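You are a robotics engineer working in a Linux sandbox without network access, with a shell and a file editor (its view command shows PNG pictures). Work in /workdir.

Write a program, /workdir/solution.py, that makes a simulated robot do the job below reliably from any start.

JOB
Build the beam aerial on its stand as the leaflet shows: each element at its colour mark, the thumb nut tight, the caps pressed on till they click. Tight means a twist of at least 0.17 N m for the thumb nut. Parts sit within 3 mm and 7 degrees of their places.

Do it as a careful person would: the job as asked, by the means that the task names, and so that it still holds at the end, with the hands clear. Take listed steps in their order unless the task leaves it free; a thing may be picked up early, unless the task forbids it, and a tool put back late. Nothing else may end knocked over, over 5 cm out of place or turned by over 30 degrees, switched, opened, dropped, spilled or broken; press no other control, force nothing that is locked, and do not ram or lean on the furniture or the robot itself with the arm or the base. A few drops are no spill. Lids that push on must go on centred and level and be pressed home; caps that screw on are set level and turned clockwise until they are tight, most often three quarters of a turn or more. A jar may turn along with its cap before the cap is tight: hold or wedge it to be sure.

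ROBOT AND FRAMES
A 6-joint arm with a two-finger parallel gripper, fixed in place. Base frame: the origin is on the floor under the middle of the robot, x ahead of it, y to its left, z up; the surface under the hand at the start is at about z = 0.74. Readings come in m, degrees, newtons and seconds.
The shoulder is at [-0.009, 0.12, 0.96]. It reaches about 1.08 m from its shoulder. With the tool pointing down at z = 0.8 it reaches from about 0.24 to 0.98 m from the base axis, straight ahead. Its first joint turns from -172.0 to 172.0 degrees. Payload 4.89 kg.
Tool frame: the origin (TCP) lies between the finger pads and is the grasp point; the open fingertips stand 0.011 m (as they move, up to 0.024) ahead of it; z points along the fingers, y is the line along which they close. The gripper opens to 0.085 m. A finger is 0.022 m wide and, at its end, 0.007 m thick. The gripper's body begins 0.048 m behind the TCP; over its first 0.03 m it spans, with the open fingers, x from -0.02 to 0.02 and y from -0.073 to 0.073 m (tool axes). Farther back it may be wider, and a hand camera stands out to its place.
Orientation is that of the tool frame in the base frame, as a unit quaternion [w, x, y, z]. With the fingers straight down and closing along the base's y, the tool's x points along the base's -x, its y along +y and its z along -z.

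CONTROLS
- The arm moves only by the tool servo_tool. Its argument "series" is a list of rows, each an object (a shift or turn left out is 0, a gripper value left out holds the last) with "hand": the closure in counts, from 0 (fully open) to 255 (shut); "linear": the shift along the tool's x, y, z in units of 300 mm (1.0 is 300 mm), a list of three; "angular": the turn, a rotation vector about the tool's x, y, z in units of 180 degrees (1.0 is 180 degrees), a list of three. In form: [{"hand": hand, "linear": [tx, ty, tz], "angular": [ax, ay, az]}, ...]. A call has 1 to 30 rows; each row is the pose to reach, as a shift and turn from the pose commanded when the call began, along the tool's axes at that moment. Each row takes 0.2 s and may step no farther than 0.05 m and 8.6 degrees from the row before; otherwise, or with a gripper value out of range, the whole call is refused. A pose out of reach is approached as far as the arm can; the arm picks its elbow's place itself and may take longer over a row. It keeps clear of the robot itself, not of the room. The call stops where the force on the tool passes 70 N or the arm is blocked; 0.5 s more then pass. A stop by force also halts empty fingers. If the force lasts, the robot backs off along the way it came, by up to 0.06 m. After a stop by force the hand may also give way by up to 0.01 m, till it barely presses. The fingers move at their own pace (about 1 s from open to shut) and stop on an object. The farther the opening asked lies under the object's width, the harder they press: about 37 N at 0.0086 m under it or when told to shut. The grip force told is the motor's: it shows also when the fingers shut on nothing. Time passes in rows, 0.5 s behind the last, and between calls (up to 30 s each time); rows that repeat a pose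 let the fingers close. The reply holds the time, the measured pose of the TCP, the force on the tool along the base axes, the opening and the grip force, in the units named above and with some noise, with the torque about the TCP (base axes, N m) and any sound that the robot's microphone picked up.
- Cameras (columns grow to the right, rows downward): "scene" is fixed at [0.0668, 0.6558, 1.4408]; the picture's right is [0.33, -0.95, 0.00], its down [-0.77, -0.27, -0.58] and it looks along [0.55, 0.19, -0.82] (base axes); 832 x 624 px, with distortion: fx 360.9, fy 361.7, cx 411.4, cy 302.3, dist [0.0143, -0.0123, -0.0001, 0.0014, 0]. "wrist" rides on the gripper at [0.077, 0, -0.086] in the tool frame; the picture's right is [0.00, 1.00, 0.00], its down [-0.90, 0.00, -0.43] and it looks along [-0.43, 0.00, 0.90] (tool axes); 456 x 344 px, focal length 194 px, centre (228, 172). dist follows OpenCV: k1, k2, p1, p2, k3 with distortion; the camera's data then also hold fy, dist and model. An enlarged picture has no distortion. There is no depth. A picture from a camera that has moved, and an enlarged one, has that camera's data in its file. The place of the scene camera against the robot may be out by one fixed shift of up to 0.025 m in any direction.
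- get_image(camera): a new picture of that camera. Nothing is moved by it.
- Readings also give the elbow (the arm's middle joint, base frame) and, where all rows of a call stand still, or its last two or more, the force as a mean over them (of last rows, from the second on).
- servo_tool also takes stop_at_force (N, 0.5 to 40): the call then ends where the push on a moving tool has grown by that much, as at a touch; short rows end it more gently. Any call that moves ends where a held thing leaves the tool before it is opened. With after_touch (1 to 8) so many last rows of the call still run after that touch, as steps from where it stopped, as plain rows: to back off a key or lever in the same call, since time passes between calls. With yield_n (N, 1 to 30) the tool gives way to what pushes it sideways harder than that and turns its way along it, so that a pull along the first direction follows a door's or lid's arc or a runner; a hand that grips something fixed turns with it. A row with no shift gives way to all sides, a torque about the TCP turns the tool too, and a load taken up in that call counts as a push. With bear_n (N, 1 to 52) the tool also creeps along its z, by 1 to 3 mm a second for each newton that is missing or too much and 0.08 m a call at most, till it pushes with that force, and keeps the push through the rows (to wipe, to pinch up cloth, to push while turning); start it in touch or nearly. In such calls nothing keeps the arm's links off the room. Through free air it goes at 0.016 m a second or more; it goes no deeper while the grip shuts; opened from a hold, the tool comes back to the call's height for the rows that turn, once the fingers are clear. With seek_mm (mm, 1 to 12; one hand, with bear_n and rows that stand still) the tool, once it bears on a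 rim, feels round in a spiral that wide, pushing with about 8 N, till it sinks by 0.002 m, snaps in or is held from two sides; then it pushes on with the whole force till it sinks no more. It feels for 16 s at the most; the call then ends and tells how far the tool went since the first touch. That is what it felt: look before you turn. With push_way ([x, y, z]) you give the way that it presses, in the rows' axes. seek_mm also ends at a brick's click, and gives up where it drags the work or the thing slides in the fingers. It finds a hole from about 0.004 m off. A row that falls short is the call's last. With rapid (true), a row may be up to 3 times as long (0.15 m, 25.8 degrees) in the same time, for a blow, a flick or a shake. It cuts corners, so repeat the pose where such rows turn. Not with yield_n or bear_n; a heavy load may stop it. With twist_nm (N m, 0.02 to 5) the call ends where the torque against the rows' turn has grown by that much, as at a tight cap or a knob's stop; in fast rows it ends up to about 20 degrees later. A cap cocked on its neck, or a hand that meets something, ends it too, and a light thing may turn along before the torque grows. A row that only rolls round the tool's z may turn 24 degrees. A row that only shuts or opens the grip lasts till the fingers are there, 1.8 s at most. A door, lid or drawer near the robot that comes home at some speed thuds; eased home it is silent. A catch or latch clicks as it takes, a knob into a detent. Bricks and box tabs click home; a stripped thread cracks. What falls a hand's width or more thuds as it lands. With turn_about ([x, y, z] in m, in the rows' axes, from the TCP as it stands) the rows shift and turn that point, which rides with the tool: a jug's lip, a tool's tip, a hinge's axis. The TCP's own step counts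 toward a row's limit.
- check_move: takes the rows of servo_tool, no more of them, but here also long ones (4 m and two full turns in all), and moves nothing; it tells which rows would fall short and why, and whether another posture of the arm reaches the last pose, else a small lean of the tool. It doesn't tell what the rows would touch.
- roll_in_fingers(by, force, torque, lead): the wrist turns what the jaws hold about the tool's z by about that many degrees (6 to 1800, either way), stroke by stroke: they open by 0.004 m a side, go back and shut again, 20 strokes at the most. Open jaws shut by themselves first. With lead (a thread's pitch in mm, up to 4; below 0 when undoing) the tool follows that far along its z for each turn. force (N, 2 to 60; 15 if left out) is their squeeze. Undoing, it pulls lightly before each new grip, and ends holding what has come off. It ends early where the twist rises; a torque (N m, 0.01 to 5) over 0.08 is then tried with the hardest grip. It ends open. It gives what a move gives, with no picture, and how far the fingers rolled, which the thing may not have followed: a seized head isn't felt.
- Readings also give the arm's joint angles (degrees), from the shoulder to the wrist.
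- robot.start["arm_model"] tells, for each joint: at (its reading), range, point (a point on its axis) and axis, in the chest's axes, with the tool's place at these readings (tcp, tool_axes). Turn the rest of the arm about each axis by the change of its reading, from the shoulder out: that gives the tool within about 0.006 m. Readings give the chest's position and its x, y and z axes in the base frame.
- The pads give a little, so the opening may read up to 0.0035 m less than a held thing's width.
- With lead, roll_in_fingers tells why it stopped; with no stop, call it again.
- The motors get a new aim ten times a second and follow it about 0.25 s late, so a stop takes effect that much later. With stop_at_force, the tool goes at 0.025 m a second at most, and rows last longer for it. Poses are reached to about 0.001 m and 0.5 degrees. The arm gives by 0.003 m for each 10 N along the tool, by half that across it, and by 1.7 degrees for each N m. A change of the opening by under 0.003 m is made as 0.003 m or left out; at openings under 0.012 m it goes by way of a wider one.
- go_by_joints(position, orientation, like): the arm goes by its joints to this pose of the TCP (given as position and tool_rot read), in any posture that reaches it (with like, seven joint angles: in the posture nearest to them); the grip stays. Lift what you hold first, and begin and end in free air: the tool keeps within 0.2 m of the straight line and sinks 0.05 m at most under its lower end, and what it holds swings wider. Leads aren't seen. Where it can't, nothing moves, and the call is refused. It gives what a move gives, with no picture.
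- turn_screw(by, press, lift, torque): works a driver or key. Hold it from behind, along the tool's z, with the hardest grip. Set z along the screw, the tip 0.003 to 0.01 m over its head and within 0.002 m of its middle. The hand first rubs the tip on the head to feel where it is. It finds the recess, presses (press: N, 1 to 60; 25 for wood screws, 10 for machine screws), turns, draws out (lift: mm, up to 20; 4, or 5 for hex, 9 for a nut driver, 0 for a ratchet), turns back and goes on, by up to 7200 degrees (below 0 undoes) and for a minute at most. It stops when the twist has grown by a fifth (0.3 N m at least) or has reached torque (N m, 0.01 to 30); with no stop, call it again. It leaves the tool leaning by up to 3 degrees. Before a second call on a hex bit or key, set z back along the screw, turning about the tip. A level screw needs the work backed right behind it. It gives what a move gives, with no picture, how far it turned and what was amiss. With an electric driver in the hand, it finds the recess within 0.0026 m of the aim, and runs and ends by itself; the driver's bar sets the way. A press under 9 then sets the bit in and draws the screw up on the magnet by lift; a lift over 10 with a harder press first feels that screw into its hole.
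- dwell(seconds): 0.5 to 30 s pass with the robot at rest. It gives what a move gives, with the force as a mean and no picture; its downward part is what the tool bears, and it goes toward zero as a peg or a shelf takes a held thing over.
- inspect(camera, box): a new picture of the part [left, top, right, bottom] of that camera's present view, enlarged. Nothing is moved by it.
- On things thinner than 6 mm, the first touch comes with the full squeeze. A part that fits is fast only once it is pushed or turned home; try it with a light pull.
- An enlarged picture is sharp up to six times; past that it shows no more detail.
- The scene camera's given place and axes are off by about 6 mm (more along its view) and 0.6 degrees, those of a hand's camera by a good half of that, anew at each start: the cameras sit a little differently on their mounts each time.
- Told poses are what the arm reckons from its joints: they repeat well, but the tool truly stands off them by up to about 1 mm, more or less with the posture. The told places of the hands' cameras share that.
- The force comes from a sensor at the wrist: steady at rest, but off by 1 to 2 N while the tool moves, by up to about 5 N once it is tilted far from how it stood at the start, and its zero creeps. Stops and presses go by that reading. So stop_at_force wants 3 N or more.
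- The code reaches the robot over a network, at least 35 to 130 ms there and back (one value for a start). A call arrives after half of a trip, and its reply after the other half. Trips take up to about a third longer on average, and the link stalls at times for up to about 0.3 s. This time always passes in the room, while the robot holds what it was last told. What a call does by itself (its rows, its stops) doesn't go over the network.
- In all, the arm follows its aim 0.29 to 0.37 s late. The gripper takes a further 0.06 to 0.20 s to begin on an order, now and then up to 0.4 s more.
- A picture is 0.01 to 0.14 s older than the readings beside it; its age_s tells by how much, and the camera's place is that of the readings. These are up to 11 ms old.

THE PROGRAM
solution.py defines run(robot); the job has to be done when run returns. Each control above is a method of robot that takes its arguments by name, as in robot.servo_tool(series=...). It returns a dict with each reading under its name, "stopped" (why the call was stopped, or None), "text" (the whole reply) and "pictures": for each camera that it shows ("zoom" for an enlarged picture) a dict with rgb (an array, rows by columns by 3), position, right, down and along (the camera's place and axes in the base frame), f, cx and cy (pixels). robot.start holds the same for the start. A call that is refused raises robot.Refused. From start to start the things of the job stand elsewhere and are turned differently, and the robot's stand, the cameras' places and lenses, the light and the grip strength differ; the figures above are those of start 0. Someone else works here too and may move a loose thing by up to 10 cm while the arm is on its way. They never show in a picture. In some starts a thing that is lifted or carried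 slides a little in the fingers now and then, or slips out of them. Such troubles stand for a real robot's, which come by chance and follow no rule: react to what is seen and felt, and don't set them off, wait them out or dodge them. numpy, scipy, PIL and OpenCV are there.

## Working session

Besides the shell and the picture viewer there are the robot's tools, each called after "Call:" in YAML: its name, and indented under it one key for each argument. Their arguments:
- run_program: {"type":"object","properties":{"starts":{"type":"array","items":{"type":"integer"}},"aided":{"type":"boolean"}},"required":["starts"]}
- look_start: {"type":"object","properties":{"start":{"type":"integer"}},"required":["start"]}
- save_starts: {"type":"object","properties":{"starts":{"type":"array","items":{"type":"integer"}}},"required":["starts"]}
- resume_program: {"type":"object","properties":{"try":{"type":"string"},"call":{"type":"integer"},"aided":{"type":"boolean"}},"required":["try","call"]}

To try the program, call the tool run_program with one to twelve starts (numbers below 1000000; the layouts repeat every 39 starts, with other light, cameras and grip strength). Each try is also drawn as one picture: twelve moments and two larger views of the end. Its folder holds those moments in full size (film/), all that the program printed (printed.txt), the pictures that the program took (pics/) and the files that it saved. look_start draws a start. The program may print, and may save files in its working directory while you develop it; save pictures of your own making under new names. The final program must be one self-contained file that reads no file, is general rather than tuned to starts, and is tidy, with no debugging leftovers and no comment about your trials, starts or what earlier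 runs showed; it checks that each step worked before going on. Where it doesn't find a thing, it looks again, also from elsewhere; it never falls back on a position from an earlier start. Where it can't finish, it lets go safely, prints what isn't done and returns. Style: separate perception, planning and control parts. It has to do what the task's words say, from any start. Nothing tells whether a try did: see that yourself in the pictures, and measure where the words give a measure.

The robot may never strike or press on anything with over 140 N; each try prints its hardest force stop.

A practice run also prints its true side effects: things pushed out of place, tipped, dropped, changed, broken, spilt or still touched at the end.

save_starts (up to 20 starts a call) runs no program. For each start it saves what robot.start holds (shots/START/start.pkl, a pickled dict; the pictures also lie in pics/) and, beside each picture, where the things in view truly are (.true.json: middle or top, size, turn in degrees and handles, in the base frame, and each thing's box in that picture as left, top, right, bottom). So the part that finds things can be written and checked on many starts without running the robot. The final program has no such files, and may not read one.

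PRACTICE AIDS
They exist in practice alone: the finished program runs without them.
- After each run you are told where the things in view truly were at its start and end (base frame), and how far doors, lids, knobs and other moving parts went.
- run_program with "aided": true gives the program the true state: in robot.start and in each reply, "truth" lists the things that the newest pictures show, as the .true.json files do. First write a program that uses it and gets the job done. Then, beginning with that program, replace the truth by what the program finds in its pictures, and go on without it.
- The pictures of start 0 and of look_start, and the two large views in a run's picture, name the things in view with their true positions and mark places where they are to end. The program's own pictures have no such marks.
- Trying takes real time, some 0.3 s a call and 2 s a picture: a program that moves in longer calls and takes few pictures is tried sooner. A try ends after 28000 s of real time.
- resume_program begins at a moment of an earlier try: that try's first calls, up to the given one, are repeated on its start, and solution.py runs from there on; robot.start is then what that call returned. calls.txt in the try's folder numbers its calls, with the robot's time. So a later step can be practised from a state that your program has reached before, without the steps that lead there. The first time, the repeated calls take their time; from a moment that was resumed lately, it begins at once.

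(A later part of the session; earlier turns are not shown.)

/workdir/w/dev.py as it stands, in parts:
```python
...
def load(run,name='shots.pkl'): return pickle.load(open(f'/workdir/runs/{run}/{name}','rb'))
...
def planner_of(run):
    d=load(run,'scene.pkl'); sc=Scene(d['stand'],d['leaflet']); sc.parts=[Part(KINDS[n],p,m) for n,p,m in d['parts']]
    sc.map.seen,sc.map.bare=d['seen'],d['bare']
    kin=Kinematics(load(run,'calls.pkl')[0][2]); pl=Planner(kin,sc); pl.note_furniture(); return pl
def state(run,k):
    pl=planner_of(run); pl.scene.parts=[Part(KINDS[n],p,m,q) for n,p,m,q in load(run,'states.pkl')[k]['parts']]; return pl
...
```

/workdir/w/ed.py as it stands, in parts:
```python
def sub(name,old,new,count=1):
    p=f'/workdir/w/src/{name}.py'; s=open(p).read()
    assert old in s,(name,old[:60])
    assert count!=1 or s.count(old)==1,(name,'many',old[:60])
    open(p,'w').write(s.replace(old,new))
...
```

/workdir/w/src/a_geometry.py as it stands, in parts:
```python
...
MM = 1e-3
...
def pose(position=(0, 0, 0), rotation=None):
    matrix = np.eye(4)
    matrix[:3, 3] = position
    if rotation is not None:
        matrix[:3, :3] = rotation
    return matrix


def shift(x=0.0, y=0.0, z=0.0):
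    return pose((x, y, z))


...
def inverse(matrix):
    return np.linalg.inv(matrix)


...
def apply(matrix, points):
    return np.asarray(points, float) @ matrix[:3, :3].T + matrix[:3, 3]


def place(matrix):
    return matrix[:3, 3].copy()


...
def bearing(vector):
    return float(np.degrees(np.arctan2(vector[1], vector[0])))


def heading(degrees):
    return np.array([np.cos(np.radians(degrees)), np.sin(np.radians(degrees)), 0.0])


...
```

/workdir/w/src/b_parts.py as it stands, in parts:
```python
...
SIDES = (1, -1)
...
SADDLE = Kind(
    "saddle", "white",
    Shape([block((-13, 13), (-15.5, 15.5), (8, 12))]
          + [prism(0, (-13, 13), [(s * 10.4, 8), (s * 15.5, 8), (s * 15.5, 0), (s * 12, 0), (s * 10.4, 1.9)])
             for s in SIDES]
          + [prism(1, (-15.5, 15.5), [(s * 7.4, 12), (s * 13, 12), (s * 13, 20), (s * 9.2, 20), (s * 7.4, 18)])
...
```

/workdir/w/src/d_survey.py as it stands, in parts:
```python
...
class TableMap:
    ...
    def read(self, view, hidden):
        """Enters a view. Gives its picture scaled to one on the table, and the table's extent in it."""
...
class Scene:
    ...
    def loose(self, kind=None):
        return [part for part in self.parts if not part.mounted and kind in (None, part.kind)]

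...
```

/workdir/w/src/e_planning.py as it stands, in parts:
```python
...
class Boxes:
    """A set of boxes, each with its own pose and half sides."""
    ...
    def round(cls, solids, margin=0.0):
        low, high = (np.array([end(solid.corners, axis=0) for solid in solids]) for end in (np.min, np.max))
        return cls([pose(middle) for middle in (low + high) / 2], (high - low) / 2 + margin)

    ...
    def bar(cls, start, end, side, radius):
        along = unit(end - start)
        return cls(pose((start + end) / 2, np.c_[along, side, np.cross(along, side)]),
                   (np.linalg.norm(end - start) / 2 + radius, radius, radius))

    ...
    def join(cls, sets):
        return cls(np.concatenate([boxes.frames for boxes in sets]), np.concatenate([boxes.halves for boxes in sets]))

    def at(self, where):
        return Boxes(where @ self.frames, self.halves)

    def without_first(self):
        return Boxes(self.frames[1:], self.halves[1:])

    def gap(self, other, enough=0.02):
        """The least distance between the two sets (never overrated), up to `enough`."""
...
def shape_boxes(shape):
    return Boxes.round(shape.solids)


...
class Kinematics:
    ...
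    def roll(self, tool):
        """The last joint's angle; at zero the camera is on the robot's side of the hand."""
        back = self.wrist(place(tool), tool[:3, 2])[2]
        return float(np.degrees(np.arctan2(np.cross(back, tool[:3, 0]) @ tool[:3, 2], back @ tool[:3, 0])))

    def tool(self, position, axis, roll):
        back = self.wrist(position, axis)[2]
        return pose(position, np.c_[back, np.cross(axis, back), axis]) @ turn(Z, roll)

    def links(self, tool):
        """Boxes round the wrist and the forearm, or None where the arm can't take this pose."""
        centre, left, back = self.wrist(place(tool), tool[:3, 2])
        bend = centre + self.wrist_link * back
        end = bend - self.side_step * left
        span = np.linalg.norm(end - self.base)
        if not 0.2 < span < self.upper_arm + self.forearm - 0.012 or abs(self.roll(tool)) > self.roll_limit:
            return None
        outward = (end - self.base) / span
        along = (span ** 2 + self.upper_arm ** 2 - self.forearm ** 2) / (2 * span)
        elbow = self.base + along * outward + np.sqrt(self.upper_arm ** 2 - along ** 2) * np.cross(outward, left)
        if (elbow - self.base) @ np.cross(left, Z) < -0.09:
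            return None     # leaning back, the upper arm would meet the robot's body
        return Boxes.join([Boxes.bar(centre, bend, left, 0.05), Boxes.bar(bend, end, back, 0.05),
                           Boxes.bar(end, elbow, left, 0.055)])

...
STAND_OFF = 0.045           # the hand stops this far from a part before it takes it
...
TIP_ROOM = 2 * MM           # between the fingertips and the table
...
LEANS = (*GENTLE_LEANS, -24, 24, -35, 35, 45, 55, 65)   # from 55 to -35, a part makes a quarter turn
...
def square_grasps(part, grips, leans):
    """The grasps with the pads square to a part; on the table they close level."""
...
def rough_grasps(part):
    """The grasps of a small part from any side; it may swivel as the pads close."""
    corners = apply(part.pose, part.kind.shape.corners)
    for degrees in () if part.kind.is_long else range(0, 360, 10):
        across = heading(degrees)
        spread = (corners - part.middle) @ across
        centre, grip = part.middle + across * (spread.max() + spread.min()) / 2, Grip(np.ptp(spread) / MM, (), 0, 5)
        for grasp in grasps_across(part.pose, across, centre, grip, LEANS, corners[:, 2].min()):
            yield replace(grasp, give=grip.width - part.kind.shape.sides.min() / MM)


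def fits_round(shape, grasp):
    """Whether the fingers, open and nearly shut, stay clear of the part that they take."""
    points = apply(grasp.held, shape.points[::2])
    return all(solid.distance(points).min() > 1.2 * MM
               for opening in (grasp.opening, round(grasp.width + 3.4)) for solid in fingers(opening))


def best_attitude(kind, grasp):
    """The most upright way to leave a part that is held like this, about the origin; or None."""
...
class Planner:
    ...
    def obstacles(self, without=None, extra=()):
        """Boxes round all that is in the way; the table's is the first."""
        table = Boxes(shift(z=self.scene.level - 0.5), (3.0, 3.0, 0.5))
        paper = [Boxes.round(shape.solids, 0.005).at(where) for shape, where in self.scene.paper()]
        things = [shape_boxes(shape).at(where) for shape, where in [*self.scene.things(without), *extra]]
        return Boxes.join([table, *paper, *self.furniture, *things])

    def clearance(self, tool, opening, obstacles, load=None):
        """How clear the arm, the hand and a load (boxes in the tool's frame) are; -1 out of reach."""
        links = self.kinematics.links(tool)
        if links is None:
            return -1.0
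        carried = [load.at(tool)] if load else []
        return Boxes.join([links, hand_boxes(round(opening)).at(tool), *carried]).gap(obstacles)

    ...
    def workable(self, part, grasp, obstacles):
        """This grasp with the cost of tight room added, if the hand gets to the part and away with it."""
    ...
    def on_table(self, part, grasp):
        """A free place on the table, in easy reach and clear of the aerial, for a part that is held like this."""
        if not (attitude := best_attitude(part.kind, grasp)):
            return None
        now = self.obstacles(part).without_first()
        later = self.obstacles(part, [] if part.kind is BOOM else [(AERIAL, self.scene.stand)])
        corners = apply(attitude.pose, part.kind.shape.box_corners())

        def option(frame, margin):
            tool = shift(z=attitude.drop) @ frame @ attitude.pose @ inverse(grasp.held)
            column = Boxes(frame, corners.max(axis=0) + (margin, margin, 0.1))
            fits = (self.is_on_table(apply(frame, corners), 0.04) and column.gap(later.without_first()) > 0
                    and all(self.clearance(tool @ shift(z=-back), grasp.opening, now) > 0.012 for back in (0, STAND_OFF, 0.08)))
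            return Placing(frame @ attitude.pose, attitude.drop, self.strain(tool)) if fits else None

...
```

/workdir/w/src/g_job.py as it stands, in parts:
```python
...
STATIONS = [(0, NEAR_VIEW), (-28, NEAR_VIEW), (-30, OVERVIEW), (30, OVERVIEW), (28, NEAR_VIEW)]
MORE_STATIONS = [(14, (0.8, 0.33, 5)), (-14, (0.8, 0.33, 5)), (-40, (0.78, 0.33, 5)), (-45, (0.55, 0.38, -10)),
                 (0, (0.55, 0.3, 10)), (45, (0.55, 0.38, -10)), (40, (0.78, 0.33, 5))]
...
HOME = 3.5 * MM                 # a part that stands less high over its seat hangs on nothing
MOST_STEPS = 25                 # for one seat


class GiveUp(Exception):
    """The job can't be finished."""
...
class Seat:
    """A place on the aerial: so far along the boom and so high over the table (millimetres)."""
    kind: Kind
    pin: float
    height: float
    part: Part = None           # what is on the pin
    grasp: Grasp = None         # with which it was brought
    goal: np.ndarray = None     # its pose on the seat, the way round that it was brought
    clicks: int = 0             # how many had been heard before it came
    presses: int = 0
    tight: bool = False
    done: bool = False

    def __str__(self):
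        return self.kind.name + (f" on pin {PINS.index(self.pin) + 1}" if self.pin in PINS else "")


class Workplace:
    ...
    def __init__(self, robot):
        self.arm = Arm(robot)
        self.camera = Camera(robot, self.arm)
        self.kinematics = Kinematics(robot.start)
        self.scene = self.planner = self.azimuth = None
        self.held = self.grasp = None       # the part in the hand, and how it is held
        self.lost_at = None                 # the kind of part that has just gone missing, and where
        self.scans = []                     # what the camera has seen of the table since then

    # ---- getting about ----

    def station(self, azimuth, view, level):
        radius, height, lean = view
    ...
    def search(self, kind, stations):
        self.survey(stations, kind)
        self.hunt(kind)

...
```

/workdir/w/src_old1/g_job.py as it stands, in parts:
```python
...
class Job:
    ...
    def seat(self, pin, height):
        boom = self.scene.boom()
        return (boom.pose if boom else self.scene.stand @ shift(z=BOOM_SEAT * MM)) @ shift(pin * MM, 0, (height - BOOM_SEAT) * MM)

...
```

```bash
cd /workdir && cat w/dev.py w/hooks.py w/ed.py w/lg.sh w/exp_slip.py; cat w/src/d_survey*
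```

```text
import glob,pickle,sys,time
def trace(*a,**k): pass
for f in sorted(glob.glob('/workdir/w/src/[a-z]_*.py')): exec(compile(open(f).read(),f,'exec'))
np.set_printoptions(suppress=True,precision=4,linewidth=170)
def load(run,name='shots.pkl'): return pickle.load(open(f'/workdir/runs/{run}/{name}','rb'))
def tile(ims,n,name='/workdir/w/v.png'):
    ims=list(ims)
    while len(ims)%n: ims.append(np.zeros_like(ims[0]))
    cv2.imwrite(name,np.vstack([np.hstack(ims[i:i+n]) for i in range(0,len(ims),n)]))
def overlay(v,items,sc=1):
    im=cv2.resize(v.rgb[:,:,::-1],None,fx=sc,fy=sc,interpolation=cv2.INTER_CUBIC)
    for it in items:
        shape,T=it[:2]
        s=Sight(v,shape,list(it[2]) if len(it)>2 else []); C=inverse(v.pose)@T
        pts,tg,n,tr=s.match(C,2); px=v.pixels(apply(C,pts)); m=np.abs(((px-tg)*n).sum(1))
        for u,ok in zip(px,(tr>0.3)&(m<1.3)): cv2.circle(im,tuple(np.round((u+0.5)*sc-0.5).astype(int).tolist()),0 if sc==1 else 1,(0,255,0) if ok else (0,0,255),-1)
    return im
def views(run):
    out=load(run,'views.pkl')
    for d in out.values():
        v=View.__new__(View); vars(v).update(d['geo']); v.rgb=cv2.imdecode(d['png'],1); v._slopes={}
        v.hand=[(s,v.tool) for s in fingers(round(d['opening']/MM))+HAND_BODY[:2]]; d['view']=v
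    return out
KINDS={'aerial boom':BOOM,'thumb nut':NUT,'element saddle':SADDLE,'keeper cap':CAP,**{k.name:k for k in KIT}}
def truth(c,i,name): return [t for t in c[i][2].get('truth',[]) if name in t['name']]
def planner_of(run):
    d=load(run,'scene.pkl'); sc=Scene(d['stand'],d['leaflet']); sc.parts=[Part(KINDS[n],p,m) for n,p,m in d['parts']]
    sc.map.seen,sc.map.bare=d['seen'],d['bare']
    kin=Kinematics(load(run,'calls.pkl')[0][2]); pl=Planner(kin,sc); pl.note_furniture(); return pl
def state(run,k):
    pl=planner_of(run); pl.scene.parts=[Part(KINDS[n],p,m,q) for n,p,m,q in load(run,'states.pkl')[k]['parts']]; return pl
def scans_of(run,ids):
    V=views(run); out=[]
    for i in ids:
        if 'masks' in V[i]:
            bits,names=V[i]['masks']; a=np.unpackbits(bits)[:(len(names)+1)*344*456].reshape(-1,344,456)>0
            out.append((V[i]['view'],dict(zip(names,a)),a[-1]))
    return out


# ---- development only ----
import pickle as _pickle, time as _time, traceback as _tb
np.set_printoptions(suppress=True, precision=4, linewidth=200)
_log = None; _count = [0]; _calls = []; _states = []; _views = {}; _last = {"opening": 0.085}
def _overlay(v, items):
    im = cv2.resize(v.rgb[:, :, ::-1], None, fx=1.5, fy=1.5, interpolation=cv2.INTER_CUBIC)
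    for it in items:
        shape, T = it[:2]
        s = Sight(v, shape, list(it[2]) if len(it) > 2 else []); C = inverse(v.pose) @ T
        pts, tg, n, tr = s.match(C, 2)
        if not len(pts): continue
        px = v.pixels(apply(C, pts)); m = np.abs(((px - tg) * n).sum(1))
        for u, ok in zip(px, (tr > 0.3) & (m < 1.3)):
            cv2.circle(im, tuple(np.round((u + 0.5) * 1.5 - 0.5).astype(int).tolist()), 0, (0, 255, 0) if ok else (0, 0, 255), -1)
    return im
def trace(*words, view=None, items=(), scene=None, planner=None, mounting=None):
    text = " ".join(f"{w:.3f}" if isinstance(w, float) else str(w) for w in words)
    if view is not None:
        _count[0] += 1
        im = _overlay(view, items); cv2.putText(im, f"{_count[0]} " + text[:70], (4, 16), 0, 0.5, (0, 255, 255), 1)
        _views[_count[0]] = dict(words=text, png=cv2.imencode(".png", view.rgb)[1], geo={k: getattr(view, k) for k in ("focal", "centre", "size", "pose", "tool")}, opening=_last["opening"], truth=_calls[-1][2].get("truth"), poses=[it[1] for it in items], call=len(_calls) - 1, parts=[(p.kind.name, p.pose, p.mounted) for p in _last["scene"].parts] if "scene" in _last else [])
        cv2.imwrite(f"t{_count[0]:03d}.jpg", im); text += f" <t{_count[0]:03d}>"
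    if scene is not None:
        _last["scene"] = scene
        _pickle.dump(dict(stand=scene.stand, leaflet=scene.leaflet, parts=[(p.kind.name, p.pose, p.mounted) for p in scene.parts], seen=scene.map.seen, bare=scene.map.bare, points=scene.map.points[0, 0], furniture=[(b.frames, b.halves) for b in planner.furniture], mounting=mounting and vars(mounting)), open(words[0] + ".pkl", "wb"))
        text += " missing " + str([k.name for k in scene.missing()]) + f" n={len(scene.parts)}"
    if words[0] in ("SETBACK", "GIVE UP") and "scene" in _last:
        _states.append(dict(words=text, call=len(_calls) - 1, parts=[(p.kind.name, p.pose, p.mounted, p.perched) for p in _last["scene"].parts])); text += f" <s{len(_states) - 1}>"
    if _log: _log.write(text + "\n"); _log.flush()
class _Recorder:
    def __init__(s, robot): s.r = robot; s.start = robot.start; s.Refused = robot.Refused; _calls.append(("start", {}, robot.start))
    def __getattr__(s, name):
        def call(**kw):
            r = getattr(s.r, name)(**kw); _calls.append((name, kw, {k: v for k, v in r.items() if k != "pictures"})); _last["opening"] = r.get("opening", _last["opening"])
            if name not in ("inspect", "get_image"):
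                known = ("time_s", "position", "tool_rot", "ft_", "opening", "grip_force", "joint", "elbow", "chest")
                rest = " | ".join(l for l in r["text"].splitlines() if l.strip() and not l.startswith(known + ("mean force",)))
                o = {k: v for k, v in kw.items() if k != "series"}
                hand = kw.get("series", [{}])[0].get("hand", "")
                if o or rest or hand != "" or r["stopped"]:
                    _log.write(f"   #{len(_calls)-1} t={r['time_s']} {name} {len(kw.get('series', []))} {o} h={hand} p={r['position']} f={r['ft_force']} tq={r['ft_torque']} op={r['opening']} g={r['grip_force']} {rest[:400]}\n")
            return r
        return call
_run = run
def run(robot):
    global _log
    _log = open("log.txt", "w"); t = _time.time()
    try: _run(_Recorder(robot))
    except Exception: _log.write(_tb.format_exc()); print(_tb.format_exc()[-600:])
    finally:
        _log.write(f"real {_time.time()-t:.0f}s cpu {_time.process_time():.0f}s calls {len(_calls)}\n"); _log.flush()
        _pickle.dump(_calls, open("calls.pkl", "wb")); _pickle.dump(_views, open("views.pkl", "wb")); _pickle.dump(_states, open("states.pkl", "wb"))
_scan = scan
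def scan(camera, scene):
    out = _scan(camera, scene); trace("scan", view=out[0]); _views[_count[0]]["masks"] = (np.packbits(np.array([*out[1].values(), out[2]])), list(out[1])); return out
def sub(name,old,new,count=1):
    p=f'/workdir/w/src/{name}.py'; s=open(p).read()
    assert old in s,(name,old[:60])
    assert count!=1 or s.count(old)==1,(name,'many',old[:60])
    open(p,'w').write(s.replace(old,new))
def span(name,start,end,new):
    p=f'/workdir/w/src/{name}.py'; s=open(p).read()
    assert s.count(start)==1,(name,s.count(start),start)
    i=s.index(start); j=s.index(end,i+1) if end else len(s)
    open(p,'w').write(s[:i]+new+s[j:])
def add(name,new):
    open(f'/workdir/w/src/{name}.py','a').write(new)
#!/bin/sh
# compact log: lg.sh RUN [pattern]
grep -v '^   #' /workdir/runs/$1/log.txt | sed 's/  */ /g; s/\([0-9]\.[0-9][0-9]\)[0-9]*/\1/g' | grep -E "${2:-.}" | cut -c1-170
def _run(robot):
    job = Builder(robot); arm = job.arm
    rng = np.random.default_rng(int(abs(robot.start["position"][0]) * 1e4) + 1); dropped = {}
    travel = arm.travel
    def slipping(poses):
        part = job.held
        over = part and not part.mounted and len(poses) > 6 and job.scene.things()[0][0] is STAND and AERIAL.distance(apply(inverse(job.scene.stand), place(poses[-1]) - 0.05 * Z)) < 0
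        if over and dropped.get(part.kind.colour + part.kind.name, 0) < (2 if part.kind in (CAP, SADDLE) else 1) and rng.random() < (0.7 if part.kind in (BOOM, NUT) else 0.4):
            dropped[part.kind.colour + part.kind.name] = dropped.get(part.kind.colour + part.kind.name, 0) + 1
            k = len(poses) - rng.integers(0, 4)
            travel(poses[:k])
            if k >= len(poses) - 1: travel([pose(np.r_[rng.normal(0, 0.008, 2), 0.004]) @ arm.aim @ turn(Z, rng.normal(0, 8))])
            try: arm.set_jaws(job.grasp.opening + 6); arm.set_jaws(0)
            except Setback: pass
            trace("DROPPED", part.kind.name, place(arm.tool), [(t["centre"], t["tilt"]) for t in _calls[-1][2]["truth"] if KINDS_.get(t["name"]) is part.kind])
            if arm.opening > 2 * MM: return travel(poses[k - 1:])
            raise Setback("the part slipped out of the fingers")
        travel(poses)
    arm.travel = slipping
    try: job.prepare(); job.build()
    except (GiveUp, Setback) as reason: trace("GIVE UP", reason); print(reason)
    job.withdraw(); print([str(seat) for seat in job.seats if not seat.done])
KINDS_ = {'aerial boom': BOOM, 'thumb nut': NUT, 'element saddle': SADDLE, 'keeper cap': CAP, **{k.name: k for k in KIT}}


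# =============================================================================
# Perception 2: the camera, and what lies on the table
# =============================================================================

# The share of a shape's edges that has to show: for a find in one picture, in several, and where it is expected.
RECOGNISED, BORNE_OUT, CONFIRMED = 0.62, 0.5, 0.38


class Camera:
    """Takes pictures with the hand's camera."""

    def __init__(self, robot, arm):
        self.robot, self.arm = robot, arm
        self.sample = robot.start["pictures"]["wrist"]
        self.mounting = Mounting(inverse(arm.tool) @ told_pose(self.sample))

    def whole(self):
        return View(self.robot.get_image(camera="wrist")["pictures"]["wrist"], self.mounting, self.arm.opening)

    def enlarge(self, points, margin):
        """An enlarged picture that holds these points and a margin (metres) round them."""
        size = np.array(self.sample["rgb"].shape[1::-1])
        in_camera = apply(inverse(self.arm.tool @ self.mounting.on_tool), points)
        scale = self.sample["f"] / np.maximum(in_camera[:, 2:], 0.03)
        pixels = in_camera[:, :2] * scale + (self.sample["cx"], self.sample["cy"])
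        low, high = (pixels - margin * scale).min(axis=0), (pixels + margin * scale).max(axis=0)
        extent = size * np.clip(((high - low) / size).max(), 1 / 6, 1.0)
        corner = np.clip((low + high - extent) / 2, 0, size - extent)
        box = [int(round(value)) for value in (*corner, *(corner + extent))]
        return self.robot.inspect(camera="wrist", box=box)["pictures"]["zoom"]

    def view_of(self, points, margin):
        return View(self.enlarge(points, margin), self.mounting, self.arm.opening)

    def close_up(self, shape, where, margin, within=1.0):
        """A view of a shape, or of as much of it as lies `within` so far of its origin."""
        return self.view_of(apply(where, np.clip(shape.box_corners(), -within, within)), margin)


def hue_and_saturation(colours):
    hsv = cv2.cvtColor(np.asarray(colours, np.float32).reshape(-1, 1, 3), cv2.COLOR_RGB2HSV)
    return hsv[:, 0, 0].reshape(colours.shape[:-1]), hsv[:, 0, 1].reshape(colours.shape[:-1])


def colour_masks(tint):
    """For each colour of the kit, its pixels in a picture that is scaled to one on the table."""
    hue, saturation = hue_and_saturation(tint)
    lightness = tint.max(axis=2)
    nearest = np.argmin([np.abs(wrap(hue - value)) for value in HUES.values()], axis=0)
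    vivid = (saturation > 0.35) & (lightness > 0.35)
    masks = {name: vivid & (nearest == index) for index, name in enumerate(HUES)}
    return {**masks, "white": ~vivid & (tint.min(axis=2) > 1.15), "black": ~vivid & (lightness < 0.62)}


@dataclass
class Blob:
    """A patch of one colour, as it would lie on a level plane."""
    centre: np.ndarray
    length: float
    width: float
    bearing: float


def blobs(view, mask, height):
    count, labels = cv2.connectedComponents(cv2.morphologyEx(mask.astype(np.uint8), cv2.MORPH_CLOSE, np.ones((3, 3))))
    found = []
    for label in range(1, count):
        pixels = np.argwhere(labels == label)[:, ::-1]
        if len(pixels) >= 6:
            points = view.on_level(pixels, height)[:, :2]
            centre, sides, angle = cv2.minAreaRect((points / MM).astype(np.float32))
            found.append(Blob(np.r_[np.array(centre) * MM, height], max(sides) * MM, min(sides) * MM,
                              angle + 90 * (sides[1] > sides[0])))
    return sorted(found, key=lambda blob: -blob.length * blob.width)


class TableMap:
    """Which cells of the table's plane have been seen, and which of them as bare table."""
    CELL = 0.005

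    def __init__(self, stand):
        line = np.arange(-0.9, 0.9, self.CELL)
        self.points = place(stand) + line[:, None, None] * X + line[None, :, None] * Y
        self.round_stand = np.abs(np.linalg.norm(self.points - place(stand), axis=2) - 0.1) < 0.04
        self.seen, self.bare = np.zeros((2, len(line), len(line)), bool)

    def read(self, view, hidden):
        """Enters a view. Gives its picture scaled to one on the table, and the table's extent in it."""
        pixels = np.clip(view.project(self.points), -2e4, 2e4)

        def cells(mask):
            return sample(mask.astype(np.float32), pixels) > 0.9

        def mask_of(chosen):
            return tuple(np.round(pixels[chosen]).astype(int).T[::-1])

        shown = cells(~hidden)
        seeds = shown & (self.round_stand | self.bare)
        smooth, sharp = (cv2.GaussianBlur(view.rgb.astype(np.float32) + 1, (0, 0), blur) for blur in (1.3, 0.6))
        extent, table = np.zeros(hidden.shape, np.uint8), np.zeros(hidden.shape, np.float32)
        if seeds.sum() < 50:
            return sharp, extent > 0
        colour = np.median(smooth[mask_of(seeds)], axis=0)
        light = np.log((smooth / colour).mean(axis=2))
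        even = (hue_and_saturation(smooth / colour)[1] < 0.07) & (np.abs(light) < 0.35)
        labels, count = ndimage.label(shown & cells(even & (ndimage.morphological_gradient(light, 3) < 0.07)))
        areas = np.bincount(labels.ravel(), minlength=count + 1) * self.CELL ** 2
        wide = (labels > 0) & (areas[labels] > 0.04)
        seeded = (labels > 0) & np.isin(labels, labels[seeds & (wide | self.bare)])
        bare = seeded | (wide & np.isin(labels, labels[ndimage.binary_dilation(seeded, iterations=20)]))
        self.seen |= shown
        self.bare |= bare
        if self.bare.any():
            outline = cv2.convexHull(pixels[self.bare & (np.abs(pixels) < 2e3).all(axis=2)].astype(np.int32))
            cv2.fillConvexPoly(extent, outline, 1)
        table[mask_of(bare)] = 1
        weight = cv2.GaussianBlur(table, (0, 0), 15)[..., None] + 1e-3
        shading = (cv2.GaussianBlur(smooth * table[..., None], (0, 0), 15) + 1e-3 * colour) / weight
        return sharp / shading, extent > 0

    def rectangle(self, cells):
        """The pose and half sides of the smallest rectangle round these cells."""
        centre, sides, angle = cv2.minAreaRect((self.points[cells][:, :2] / MM).astype(np.float32))
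        return pose((*np.array(centre) * MM, self.points[0, 0, 2])) @ turn(Z, angle), np.array(sides) * MM / 2
< truncated lines 260-311 >
...ly(inverse(where), point)) < reach]

    def boom(self):
        return next((part for part in self.parts if part.kind is BOOM and part.mounted), None)

    def seat_pose(self, pin, height):
        """The pose of a part that sits so far along the boom and so high over the table (millimetres)."""
        boom = self.boom().pose if self.boom() and height > BOOM_SEAT else self.stand @ shift(z=BOOM_SEAT * MM)
        return boom @ shift(pin * MM, 0, (height - BOOM_SEAT) * MM)

    def loose(self, kind=None):
        return [part for part in self.parts if not part.mounted and kind in (None, part.kind)]

    def missing(self):
        return [kind for kind, count in KIT.items() if sum(part.kind is kind for part in self.parts) < count]


def find_stand(camera, level):
    """The stand's pose, but for a half turn, if it is in view."""
    view = camera.whole()
    masks = colour_masks(cv2.GaussianBlur(view.rgb.astype(np.float32), (0, 0), 1.0) / np.median(view.rgb))
    best, best_support = None, 0.4
    for blob in blobs(view, masks["teal"] & ~view.silhouette([]), level + 0.02)[:8]:
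        if 0.05 < blob.width and blob.length < 0.25 and flat_distance(blob.centre, view.eye) < 0.8:
            guess = pose(blob.centre - 0.02 * Z)
            where, support = locate(Sight(camera.close_up(STAND, guess, 0.05), STAND), guess, 0.04, 90, 10 * MM)
            if support > best_support:
                best, best_support = where, support
    return best


def find_leaflet(view, stand):
    """The pose of the leaflet's lower edge: where pale paper within its outline meets darker table."""
    tint, _ = TableMap(stand).read(view, view.silhouette([]))
    paper = ndimage.binary_fill_holes(colour_masks(tint)["white"])
    paper = ndimage.binary_opening(paper, iterations=8)
    border = view.on_level(np.argwhere(paper & ~ndimage.binary_erosion(paper))[:, ::-1], stand[2, 3])
    border = border[np.linalg.norm(border - place(stand), axis=1) < 0.6]
    if not len(border):
        return None
    pale = cv2.GaussianBlur(np.clip((tint.min(axis=2) - 1) / 0.25, 0, 1), (0, 0), 1.0)
    rim = [(x, 0, 0, 1) for x in np.linspace(-200, 200, 21)]
    rim += [(side * 211, y, -side, 0) for side in SIDES for y in np.linspace(10, 90, 9)]
    inner, outer = (apply(LEAFLET_SLOPE, [(x + step * dx, y + step * dy, 0) for x, y, dx, dy in rim]) * MM
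                    for step in (7, -7))

    def contrast(degrees, places):
        inside, outside = (sample(pale, view.project(places[:, None] + apply(turn(Z, degrees), points)))
                           for points in (inner, outer))
        scores = (inside - outside).mean(axis=1)
        return scores.max(), degrees, places[scores.argmax()]

    facing = bearing(place(stand) - view.eye) - 90
    _, degrees, spot = max((contrast(facing + swing, border) for swing in range(-80, 81, 2)), key=lambda c: c[0])
    score, degrees, spot = max((contrast(degrees + swing / 2, spot + grid(0.015, 0.002)) for swing in range(-6, 7)),
                               key=lambda c: c[0])
    return pose(spot) @ turn(Z, degrees) if score > 0.35 else None


def identify(sight, kind, centre, level, reach, lengthwise=0.0, slack=0.0, expected=Z):
    """The resting pose near this point that fits a part best, and its support.

    `lengthwise` is the bearing of a long part, `expected` the way that the part's hole is thought to point.
    """
    def merit(option):
        where, support = option
        holes = replace(sight, only_drawn=True).support(where, unseen=support)
        return support - 0.3 * max(0.0, support - holes) + 0.04 * (where[:3, 2] @ expected > 0.9)

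    found = []
    for attitude in kind.attitudes:
        on_end = abs(attitude[2, 2]) > 0.5
        if kind.is_long:
            first, swing = lengthwise - 90 * kind.shape.sides.argmax(), 5
        else:
            first, swing = 0, 0 if on_end and kind.twins is ROUND else 90
        for half in (0,) if 180 in kind.twins and (on_end or kind.is_long) else (0, 180):
            found.append(locate(sight, resting(kind, attitude, centre, first + half, level), reach, swing, slack=slack))
    return max(found, key=merit)


def recognise(camera, scene, kind, blob):
    """The part of this kind that makes this blob, or None."""
    length = kind.shape.sides.max()
    shortest, longest = (0.35 * length, 1.25 * length) if kind.is_long else (0.007, 0.075)
    if not shortest < blob.length < longest:
        return None
    if kind.is_long:
        reach, slack = 0.012, abs(length - blob.length) / 2
        span = blob.centre + np.outer(SIDES, heading(blob.bearing)) * (length / 2 + slack)
    else:
        reach, slack = 0.01 + blob.length / 4, 0.0
        span = blob.centre + grid(length / 2, length / 2)
    sight = Sight(camera.view_of(span, reach + 0.008), kind.shape, scene.near(blob.centre, 0.2))
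    where, support = identify(sight, kind, blob.centre, scene.floor(blob.centre), reach, blob.bearing, slack)
    trace("recognise", kind.name, place(where), round(where[2, 2]), round(support, 2), view=sight.view, items=[(kind.shape, where, sight.screens)])
    part = Part(kind, where)
    refuted = any(other.kind is kind and flat_distance(other.middle, part.middle) < 0.006 for other in scene.refuted)
    return part if support > RECOGNISED and sight.share_in_sight(where) > 0.55 and not refuted else None


def scan(camera, scene):
    """Adds to the scene the missing parts that lie on the table in view, and maps the table.

    Gives the view, its colour masks and the table's extent in it.
    """
    view = camera.whole()
    hidden = view.silhouette(scene.things() + scene.paper())
    tint, extent = scene.map.read(view, hidden)
    masks = colour_masks(tint)
    for kind in scene.missing():
        unknown = masks[kind.colour] & extent & ~hidden & ~view.silhouette(scene.things(), 2)
        for blob in blobs(view, unknown, scene.level + 0.012):
            if kind in scene.missing() and not scene.near(blob.centre, 0.003):
                part = recognise(camera, scene, kind, blob)
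                if part and not scene.near(part.middle, 0.002):
                    scene.parts.append(part)
    return view, masks, extent


@dataclass
class Lump:
    """A piece of space that several views show in one colour."""
    centre: np.ndarray
    along: np.ndarray
    length: float
    votes: float


def lumps(scene, kind, scans, cell=0.004):
    """The lumps over the table that may be parts of this kind and aren't in the scene, the likeliest first."""
    top, halves = scene.map.top()
    lines = [np.arange(-half - 0.03, half + 0.03, cell) for half in halves] + [np.arange(0.006, 0.15, cell)]
    cells = apply(top, np.stack(np.meshgrid(*lines, indexing="ij"), axis=-1))
    alike = [(part.kind.shape, part.pose) for part in scene.parts if part.kind.colour == kind.colour]
    votes = np.zeros(cells.shape[:3], np.float32)
    for view, masks, extent in scans:
        extent = ndimage.binary_dilation(extent, iterations=8) & ~view.silhouette(scene.paper() + alike, 1)
        vote = np.where(ndimage.binary_dilation(masks[kind.colour]), 1.0, -1.5 * ~view.silhouette(scene.things(), 1))
        votes += sample((vote * extent).astype(np.float32), view.project(cells))
    labels, _ = ndimage.label(ndimage.binary_dilation(votes > 1.7, iterations=2))
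    found = []
    for label, box in enumerate(ndimage.find_objects(labels), 1):
        own = np.where(labels[box] == label, votes[box], 0.0)
        points = cells[box][own > max(1.7, own.max() - 2)]
        along = np.linalg.eigh(np.atleast_2d(np.cov(points.T, bias=True)))[1][:, -1]
        places = (points - points.mean(axis=0)) @ along
        found.append(Lump(points.mean(axis=0) + along * (places.max() + places.min()) / 2, along,
                          np.ptp(places) + cell, own.max() * len(points) ** 0.2))
    size = kind.shape.sides.max()
    return sorted((lump for lump in found if 0.3 * size < lump.length < 1.3 * size + 0.08), key=lambda lump: -lump.votes)


def ways_to_lie(kind, lump):
    """Poses, about 17 degrees apart, in which a part would fill this lump."""
    if kind.is_long:
        axis = np.eye(3)[kind.shape.sides.argmax()]
        turns = [pose(rotation=Rotation.align_vectors([side * lump.along], [axis])[0].as_matrix()) @ turn(axis, roll)
                 for side in SIDES[:3 - len(kind.twins)] for roll in range(0, 360, 15)]
        turns = [turned for turned in turns if turned[2, 2] > -0.5]
    else:
        turns = [turn(Z, 137.5 * k) @ turn(Y, np.degrees(np.arccos(height))) @ turn(Z, spin)
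                 for k, height in enumerate(np.linspace(-1, 1, 150))
                 for spin in ((0,) if kind.twins is ROUND else range(0, 180, 18))]
    return [pose(lump.centre) @ turned @ pose(-kind.shape.middle) for turned in turns]


def view_of_lump(camera, kind, lump):
    size = kind.shape.sides.max()
    ends = lump.centre + np.outer(SIDES, lump.along) * max(size - lump.length / 2, lump.length / 2) * kind.is_long
    return camera.view_of(ends, 0.02 if kind.is_long else 0.015 + size / 2)


def recognise_perched(scene, kind, lump, views):
    """The part of this kind that these views show in a lump, or None."""
    sights = [Sight(view, kind.shape, scene.near(lump.centre, 0.25)) for view in views]
    slack = kind.is_long * (abs(kind.shape.sides.max() - lump.length) / 2 + MM)
    where, support = locate_freely(sights, ways_to_lie(kind, lump), slack)
    part = Part(kind, where)
    flat = (resting(kind, attitude @ turn(Z, twin), part.middle, 0, scene.floor(part.middle))
            for attitude in kind.attitudes for twin in kind.twins)
    part.perched = not any(where[2, :3] @ other[2, :3] > 0.99 and abs(Part(kind, other).middle[2] - part.middle[2]) < 2 * MM
                           for other in flat)
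    shown = np.mean([sight.share_in_sight(where) for sight in sights])
    for sight in sights: trace("perched", kind.name, part.middle, lump.centre, where[2, :3], support, shown, view=sight.view, items=[(kind.shape, where, sight.screens)])
    return part if support > BORNE_OUT and shown > 0.5 and not scene.near(part.middle, 0.0) else None


def sight_of(camera, scene, part, where, margin):
    """A close view of a part that is thought to be at this pose."""
    view = camera.close_up(part.kind.shape, where, margin, 0.07)
    return Sight(view, part.kind.shape, scene.near(apply(where, part.kind.shape.middle), 0.2, part))


def measure_lying(camera, scene, part, reach):
    """The pose of a loose part that is near by, and its support; None for that where the place is hidden."""
    sight = sight_of(camera, scene, part, part.pose, reach + 0.004)
    if sight.share_in_sight(part.pose) < 0.15:
        return part.pose, None
    if part.perched:
        found = locate(sight, part.pose, reach / 2, 2, 0.7 * MM, 0.02)
    else:
        lengthwise = bearing(part.pose[:3, part.kind.shape.sides.argmax()])
        found = identify(sight, part.kind, part.middle, scene.floor(part.middle), reach, lengthwise, expected=part.pose[:3, 2])
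    trace("look", part.kind.name, (apply(found[0], part.kind.shape.middle) - part.middle) / MM, round(found[0][2, 2]), found[1], view=sight.view, items=[(part.kind.shape, found[0], sight.screens)])
    return found


def measure_gripped(camera, scene, part, guess):
    """The pose in the hand of a part that is gripped but not yet lifted, and its support."""
    sight = sight_of(camera, scene, part, guess, 0.008)
    where, support = locate(sight, guess, 3 * MM, 0 if part.kind.twins is ROUND else 2)
    trace("gripped", part.kind.name, apply(pose(rotation=sight.view.tool[:3, :3].T), place(where) - place(guess)) / MM, np.degrees(rotation_vector(inverse(guess) @ where))[2], support, view=sight.view, items=[(part.kind.shape, where, sight.screens)])
    return inverse(sight.view.tool) @ where, support


def measure_carried(camera, scene, part, held):
    """The pose in the hand of a part that hangs upright and may have slid, and its support."""
    sight = sight_of(camera, scene, part, camera.arm.tool @ held, 0.01)
    where, support = locate_upright(sight, sight.view.tool @ held, (-7 * MM, 5 * MM), 0.15 * MM, 3 * (part.kind is BOOM))
    trace("carried", part.kind.name, (place(inverse(sight.view.tool) @ where) - place(held)) / MM, np.degrees(rotation_vector(inverse(sight.view.tool @ held) @ where)), support, view=sight.view, items=[(part.kind.shape, where, sight.screens)])
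    return inverse(sight.view.tool) @ where, support


def measure_seat(camera, scene, seat, carried=()):
    """Where a seat truly is, going by the stand or the boom right round it; `carried` may hide some of that."""
    boom = scene.boom()
    on_stand = not boom or flat_distance(place(seat), place(scene.stand)) < 0.01
    shape, where = (STAND, scene.stand) if on_stand else (BOOM.shape, boom.pose)
    view = camera.view_of(apply(seat, [(x, y, 0) for x in (-0.05, 0.05) for y in (-0.03, 0.03)]), 0.005)
    screens = [(part.kind.shape, part.pose) for part in scene.parts if part.mounted and part.kind.shape is not shape]
    sight = Sight(view, shape, [*screens, *carried])
    found, support = locate(sight, where, 3 * MM, 1.0, 0.7 * MM)
    trace("seat", apply(pose(rotation=view.tool[:3, :3].T), place(found @ inverse(where) @ seat) - place(seat)) / MM, np.degrees(rotation_vector(found @ inverse(where)))[2], support, view=view, items=[(shape, found, sight.screens)])
    return found @ inverse(where) @ seat if support > CONFIRMED else seat


def measure_on_pin(camera, scene, part, seat):
    """The pose of a part that is on its pin, all the way down or not, and its support."""
    sight = sight_of(camera, scene, part, shift(z=0.005) @ seat, 0.015)
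    found = locate_upright(sight, seat, (-3 * MM, 14 * MM), 0.5 * MM)
    if found[1] < BORNE_OUT and part.kind.twins is not ROUND:
        askew = locate(sight, shift(z=8 * MM) @ seat, 2 * MM, 90, 2 * MM)
        found = max(found, askew, key=lambda option: option[1])
    trace("on pin", part.kind.name, (place(found[0]) - place(seat)) / MM, angle_of(inverse(seat) @ found[0]), found[1], view=sight.view, items=[(part.kind.shape, found[0], sight.screens)])
    return found


def read_marks(view, boom):
    """The colours of the marks beside the boom's pins, or None where they don't show clearly."""
    spots = apply(boom, np.array([[(pin + np.mean(MARK), y, 20) for y in range(-7, 8, 2)] for pin in PINS]) * MM)
    bare = apply(boom, np.array([(pin + 26, y, 20) for pin in PINS[:-1] for y in (-6, 6)]) * MM)
    picture = view.rgb.astype(np.float32) + 1
    tints = np.median(sample(picture, view.project(spots)), axis=1) / np.median(sample(picture, view.project(bare)), axis=0)
    hues, saturations = hue_and_saturation(tints)
    colours = [min(ELEMENTS, key=lambda colour: abs(wrap(hue - HUES[colour]))) for hue in hues]
    trace("marks", hues, saturations, colours, view=view)
    return colours if len(set(colours)) == len(PINS) and saturations.min() > 0.2 else None
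```

```bash
cd /workdir && grep -h -i "leant" runs/*/log.txt | cut -c1-330 | head -20; grep -l -i "leant" runs/*/log.txt; cat > w/t26.py <<'E'
exec(open('/workdir/w/dev.py').read())
for run,ids in (('020_start12',range(316,326)),('020_start25',list(range(398,405))+list(range(456,463))+list(range(678,685)))):
    c=load(run,'calls.pkl'); pl=planner_of(run); kin=pl.kinematics
    for i in ids:
        if i>=len(c) or c[i][0]!='servo_tool': continue
        r=c[i][2]; T=pose(r['position'],Rotation.from_quat(np.roll(r['tool_rot'],-1)).as_matrix())
        L=kin.links(T)
        if L is None: print(run,i,None); continue
        lows=[(L.frames[k][2,3]-np.abs(L.frames[k][2,:3])@L.halves[k]-pl.scene.level)/MM for k in range(3)]
        print(run,i,place(T),T[:3,2],np.round(lows,1),r['stopped'],'leant' in r['text'], np.round(r['ft_force'],1))
E
python w/t26.py
```

```text
   #320 t=846.2 servo_tool 11 {'stop_at_force': 5} h= p=[0.6392, 0.3586, 0.7674] f=[-1.4, 3.4, 2.3] tq=[0.06, 0.19, -0.36] op=0.0261 g=43.9 the forearm leant on something, up to 50 N | hardest press of base, trunk or arm so far: 50 N
   #321 t=847.8 servo_tool 3 {} h=146 p=[0.6392, 0.3587, 0.7682] f=[-1.1, 3.5, 2.2] tq=[0.05, 0.17, -0.39] op=0.036 g=0.1 the forearm leant on something, up to 63 N | hardest press of base, trunk or arm so far: 63 N
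   #322 t=849.6 servo_tool 5 {} h= p=[0.6037, 0.3783, 0.7812] f=[-1.2, 3.1, 2.2] tq=[0.06, 0.18, -0.33] op=0.036 g=0.1 the forearm leant on something, up to 64 N | hardest press of base, trunk or arm so far: 64 N
   #402 t=1017.8 servo_tool 11 {'stop_at_force': 5} h= p=[0.6417, 0.2891, 0.766] f=[-2.6, 2.2, 0.2] tq=[-0.13, -0.05, -0.01] op=0.0309 g=29.6 the forearm leant on something, up to 52 N | hardest press of base, trunk or arm so far: 52 N
   #403 t=1019.4 servo_tool 3 {} h=130 p=[0.6416, 0.2891, 0.7655] f=[-2.6, 2.3, 0.2] tq=[-0.15, -0.07, -0.04] op=0.0416 g=0.1 the forearm leant on something, up to 53 N | hardest press of base, trunk or arm so far: 53 N
   #404 t=1021.0 servo_tool 5 {} h= p=[0.6097, 0.3155, 0.7791] f=[-1.8, 1.6, 0.7] tq=[-0.05, 0.03, -0.02] op=0.0416 g=0.1 the forearm leant on something, up to 52 N | hardest press of base, trunk or arm so far: 53 N
   #460 t=1164.2 servo_tool 11 {'stop_at_force': 5} h= p=[0.6406, 0.289, 0.7658] f=[-2.5, 3.1, -0.1] tq=[-0.2, -0.08, -0.11] op=0.0309 g=30.2 the forearm leant on something, up to 54 N | hardest press of base, trunk or arm so far: 54 N
   #461 t=1165.6 servo_tool 3 {} h=130 p=[0.6406, 0.2891, 0.7658] f=[-2.5, 2.9, 0.0] tq=[-0.18, -0.08, -0.09] op=0.0416 g=0.1 the forearm leant on something, up to 59 N | hardest press of base, trunk or arm so far: 59 N
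   #462 t=1167.3 servo_tool 5 {} h= p=[0.6084, 0.3149, 0.7789] f=[-1.9, 2.5, -0.4] tq=[-0.2, -0.09, -0.09] op=0.0416 g=0.0 the forearm leant on something, up to 59 N | hardest press of base, trunk or arm so far: 59 N
runs/020_start12/log.txt
runs/020_start25/log.txt
020_start12 317 [0.6564 0.4343 0.7825] [-0.6494  0.6285 -0.4281] [ 76.1 153.2 149.4] None False [-2.   2.5  2.1]
020_start12 318 [0.4805 0.2785 0.8134] [-0.3795 -0.8261 -0.4166] [106.8 194.5 185.4] None False [-2.2  3.6  1.8]
020_start12 319 [0.6389 0.3583 0.7835] [ 0.7847 -0.4567 -0.419 ] [11.7 11.7  9.8] None False [-1.4  3.3  2.4]
020_start12 320 [0.6392 0.3586 0.7674] [ 0.7858 -0.4559 -0.4179] [-5.  -5.  -6.2] None True [-1.4  3.4  2.3]
020_start12 321 [0.6392 0.3587 0.7682] [ 0.7883 -0.4547 -0.4144] [-5.6 -5.6 -6.8] None True [-1.1  3.5  2.2]
020_start12 322 [0.6037 0.3783 0.7812] [ 0.7868 -0.4544 -0.4177] [15.9 15.9 13.9] None True [-1.2  3.1  2.2]
020_start12 324 [0.6779 0.3379 0.8144] [-0.3526  0.1968 -0.9148] [233.1 264.5 253.2] None False [0.1 0.8 0.6]
020_start25 399 [0.6252 0.6447 0.8077] [-0.3784  0.1473 -0.9139] [229.4 253.8 252.8] None False [ 1.3  0.4 -0.4]
020_start25 400 [0.6413 0.2888 0.7808] [ 0.6994 -0.5896 -0.404 ] [16.4 16.4 14.5] None False [-2.1  2.5  0.9]
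020_start25 401 [0.6413 0.2887 0.7812] [ 0.6994 -0.5896 -0.404 ] [16.8 16.8 14.9] None False [-1.8  2.2  0.9]
020_start25 402 [0.6417 0.2891 0.766 ] [ 0.7022 -0.5874 -0.4024] [ 0.5  0.5 -0.6] None True [-2.6  2.2  0.2]
020_start25 403 [0.6416 0.2891 0.7655] [ 0.7021 -0.5867 -0.4035] [ 0.3  0.3 -0.8] None True [-2.6  2.3  0.2]
020_start25 404 [0.6097 0.3155 0.7791] [ 0.6986 -0.5896 -0.4054] [27.4 27.4 23.4] None True [-1.8  1.6  0.7]
020_start25 456 [0.7467 0.3623 0.7668] [-0.2074  0.3478 -0.9144] [192.4 207.3 188.5] None False [ 1.5 -0.3 -0.8]
020_start25 458 [0.7559 0.3472 0.8079] [-0.2074  0.3478 -0.9144] [233.1 248.9 232. ] None False [ 1.5 -0.4 -1.2]
020_start25 459 [0.6404 0.2889 0.7805] [ 0.7017 -0.5863 -0.4048] [15.8 15.8 14.1] None False [-1.9  2.3 -0.2]
020_start25 460 [0.6406 0.289  0.7658] [ 0.7038 -0.5853 -0.4026] [ 0.   0.  -0.9] None True [-2.5  3.1 -0.1]
020_start25 461 [0.6406 0.2891 0.7658] [ 0.7046 -0.584  -0.4031] [-0.1 -0.1 -1. ] None True [-2.5  2.9  0. ]
020_start25 462 [0.6084 0.3149 0.7789] [ 0.7001 -0.587  -0.4066] [27.  27.  23.2] None True [-1.9  2.5 -0.4]
020_start25 679 [0.2985 0.6791 0.8113] [ 0.3096  0.2638 -0.9135] [190.3 190.3 177.9] None False [ 1.3 -0.1 -0.1]
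020_start25 680 [0.2969 0.6952 0.8106] [ 0.6048 -0.3748 -0.7027] [180.5 206.6 192.5] None False [-0.9  1.1 -0.2]
020_start25 681 [0.2974 0.6993 0.7801] [ 0.9141  0.0039 -0.4055] [28.2 28.2 18.8] None False [0.3 1.1 1.5]
020_start25 682 [0.2973 0.6997 0.7604] [ 0.9141  0.0039 -0.4055] [ 8.6  8.6 -0.5] None False [0.  1.  1.4]
020_start25 683 [0.2973 0.6997 0.7604] [ 0.9141  0.0039 -0.4055] [ 8.6  8.6 -0.5] None False [0.4 0.9 1.2]
020_start25 684 [0.2566 0.6993 0.7783] [ 0.9141  0.0039 -0.4055] [39.3 39.3 27. ] None False [1.2 0.8 1.2]
```

```bash
cd /workdir && cat > w/e1.py <<'E'
exec(open('/workdir/w/ed.py').read())
sub('e_planning','''        return Boxes.join([Boxes.bar(centre, bend, left, 0.05), Boxes.bar(bend, end, back, 0.05),
                           Boxes.bar(end, elbow, left, 0.055)])''','''        return Boxes.join([Boxes.bar(centre, bend, left, 0.064), Boxes.bar(bend, end, back, 0.064),
                           Boxes.bar(end, elbow, left, 0.068)])''')
sub('e_planning','''"""Boxes round the wrist and the forearm, or None where''','''"""Roomy boxes round the wrist and the forearm, or None where''')
sub('e_planning','''        now = self.obstacles(part).without_first()
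''','''        now = self.obstacles(part)
        raised = now.without_first()
''')
sub('e_planning','''                    and all(self.clearance(tool @ shift(z=-back), grasp.opening, now) > 0.012 for back in (0, STAND_OFF, 0.08)))''',
'''                    and self.clearance(tool, grasp.opening, now) > 0.5 * TIP_ROOM
                    and all(self.clearance(tool @ shift(z=-back), grasp.opening, raised) > 0.012
                            for back in (0, STAND_OFF, 0.08)))''')
sub('e_planning','''        across = heading(degrees)
        spread =''','''        across = heading(degrees)
        if part.kind is SADDLE and abs(across @ part.pose[:3, 2]) > 0.4:
            continue        # a finger would wedge in its channel
        spread =''')
sub('g_job','''            self.scans = []
            self.search(seat.kind, STATIONS + MORE_STATIONS)
            if not self.scene.loose(seat.kind):
                raise GiveUp(f"the {seat.kind.name} isn't to be found")
''','''            if seat.searches == MOST_SEARCHES:
                raise GiveUp(f"the {seat.kind.name} isn't to be found")
            seat.searches, self.scans = seat.searches + 1, []
            self.search(seat.kind, STATIONS + MORE_STATIONS)
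''')
sub('g_job','''    presses: int = 0
''','''    presses: int = 0
    searches: int = 0
''')
sub('g_job','''MOST_STEPS = 25                 # for one seat
''','''MOST_STEPS = 25                 # for one seat
MOST_SEARCHES = 3               # of the whole table, for one seat
''')
E
python w/e1.py; cat > w/t27.py <<'E'
exec(open('/workdir/w/dev.py').read())
import collections
for run,k,name in (('020_start25',12,'green'),('020_start26',5,'gold')):
    pl=state(run,k); print(load(run,'states.pkl')[k]['words'])
    part=[p for p in pl.scene.loose() if name in p.kind.name][0]
    S=pl.scene.stand; rel=inverse(S)@part.pose
    print(part.perched,'rel\n',rel, 'ends',apply(rel,[(0,s*part.kind.shape.sides[1]/2,0.007) for s in SIDES]))
    print('stand',place(S),bearing(S[:3,0]), [(p.kind.name,round((inverse(S)@p.pose)[0,3]*1000)) for p in pl.scene.parts if p.mounted])
    obs=pl.obstacles(part); raised=obs.without_first()
    why=collections.Counter()
    for g in square_grasps(part,part.kind.grips+part.kind.other_grips,LEANS):
        att=best_attitude(part.kind,g)
        if pl.clearance(g.tool,g.opening,obs)<0.7*TIP_ROOM: r='table/hit'
        else:
            way=[g.tool@shift(z=-STAND_OFF*s) for s in (0,.25,.6,1)]
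            room=min(pl.clearance(t,o,raised) for t in way for o in (g.opening,g.width))
            load_=shape_boxes(part.kind.shape).at(g.held); gaps=[load_.at(t).gap(raised) for t in way]
            r='room' if room<2.5*MM else 'load' if (min(gaps)<min(2.5*MM,gaps[0]-0.5*MM) or gaps[-1]<2.5*MM) else 'fit' if not fits_round(part.kind.shape,g) else 'ok' if pl.workable(part,g,obs) else 'wayout'
        why[g.width,r,att is not None]+=1
    print(why)
E
python w/t27.py
```

```text
GIVE UP the green element lies where the hand can't get at it
True rel
 [[-0.3277 -0.0657 -0.9425 -0.0981]
 [ 0.7845 -0.5749 -0.2327 -0.0262]
 [-0.5265 -0.8156  0.24    0.0626]
 [ 0.      0.      0.      1.    ]] ends [[-0.1097 -0.0718  0.0019]
 [-0.0997  0.0161  0.1267]]
stand [0.5618 0.5194 0.7388] -44.964968540443394 [('saddle', -85), ('saddle', -42), ('gold element', -85), ('boom', 0), ('thumb nut', 0), ('saddle', -150), ('saddle', 135), ('saddle', 48), ('red element', -150)]
Counter({(7.5, 'table/hit', False): 646, (7.5, 'table/hit', True): 223, (14, 'table/hit', False): 159, (14, 'table/hit', True): 69, (7.5, 'load', True): 20, (7.5, 'load', False): 19, (7.5, 'room', False): 3, (7.5, 'room', True): 1})
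GIVE UP the gold element lies where the hand can't get at it
True rel
 [[-0.2504  0.2457 -0.9364 -0.0609]
 [-0.8285 -0.5549  0.0759  0.0271]
 [-0.501   0.7948  0.3425  0.064 ]
 [ 0.      0.      0.      1.    ]] ends [[-0.0474 -0.0176  0.1312]
 [-0.0875  0.0729  0.0017]]
stand [0.5619 0.5903 0.7391] -45.07204841283871 [('boom', 0), ('red element', -150), ('saddle', -42), ('saddle', -150), ('saddle', -85), ('thumb nut', 0), ('saddle', 135), ('saddle', 48)]
Counter({(7.5, 'table/hit', False): 636, (7.5, 'table/hit', True): 226, (14, 'table/hit', False): 153, (14, 'table/hit', True): 73, (7.5, 'room', False): 26, (7.5, 'load', False): 10, (7.5, 'room', True): 6, (7.5, 'load', True): 4, (14, 'room', False): 2, (7.5, 'fit', False): 2, (7.5, 'ok', False): 2})
```

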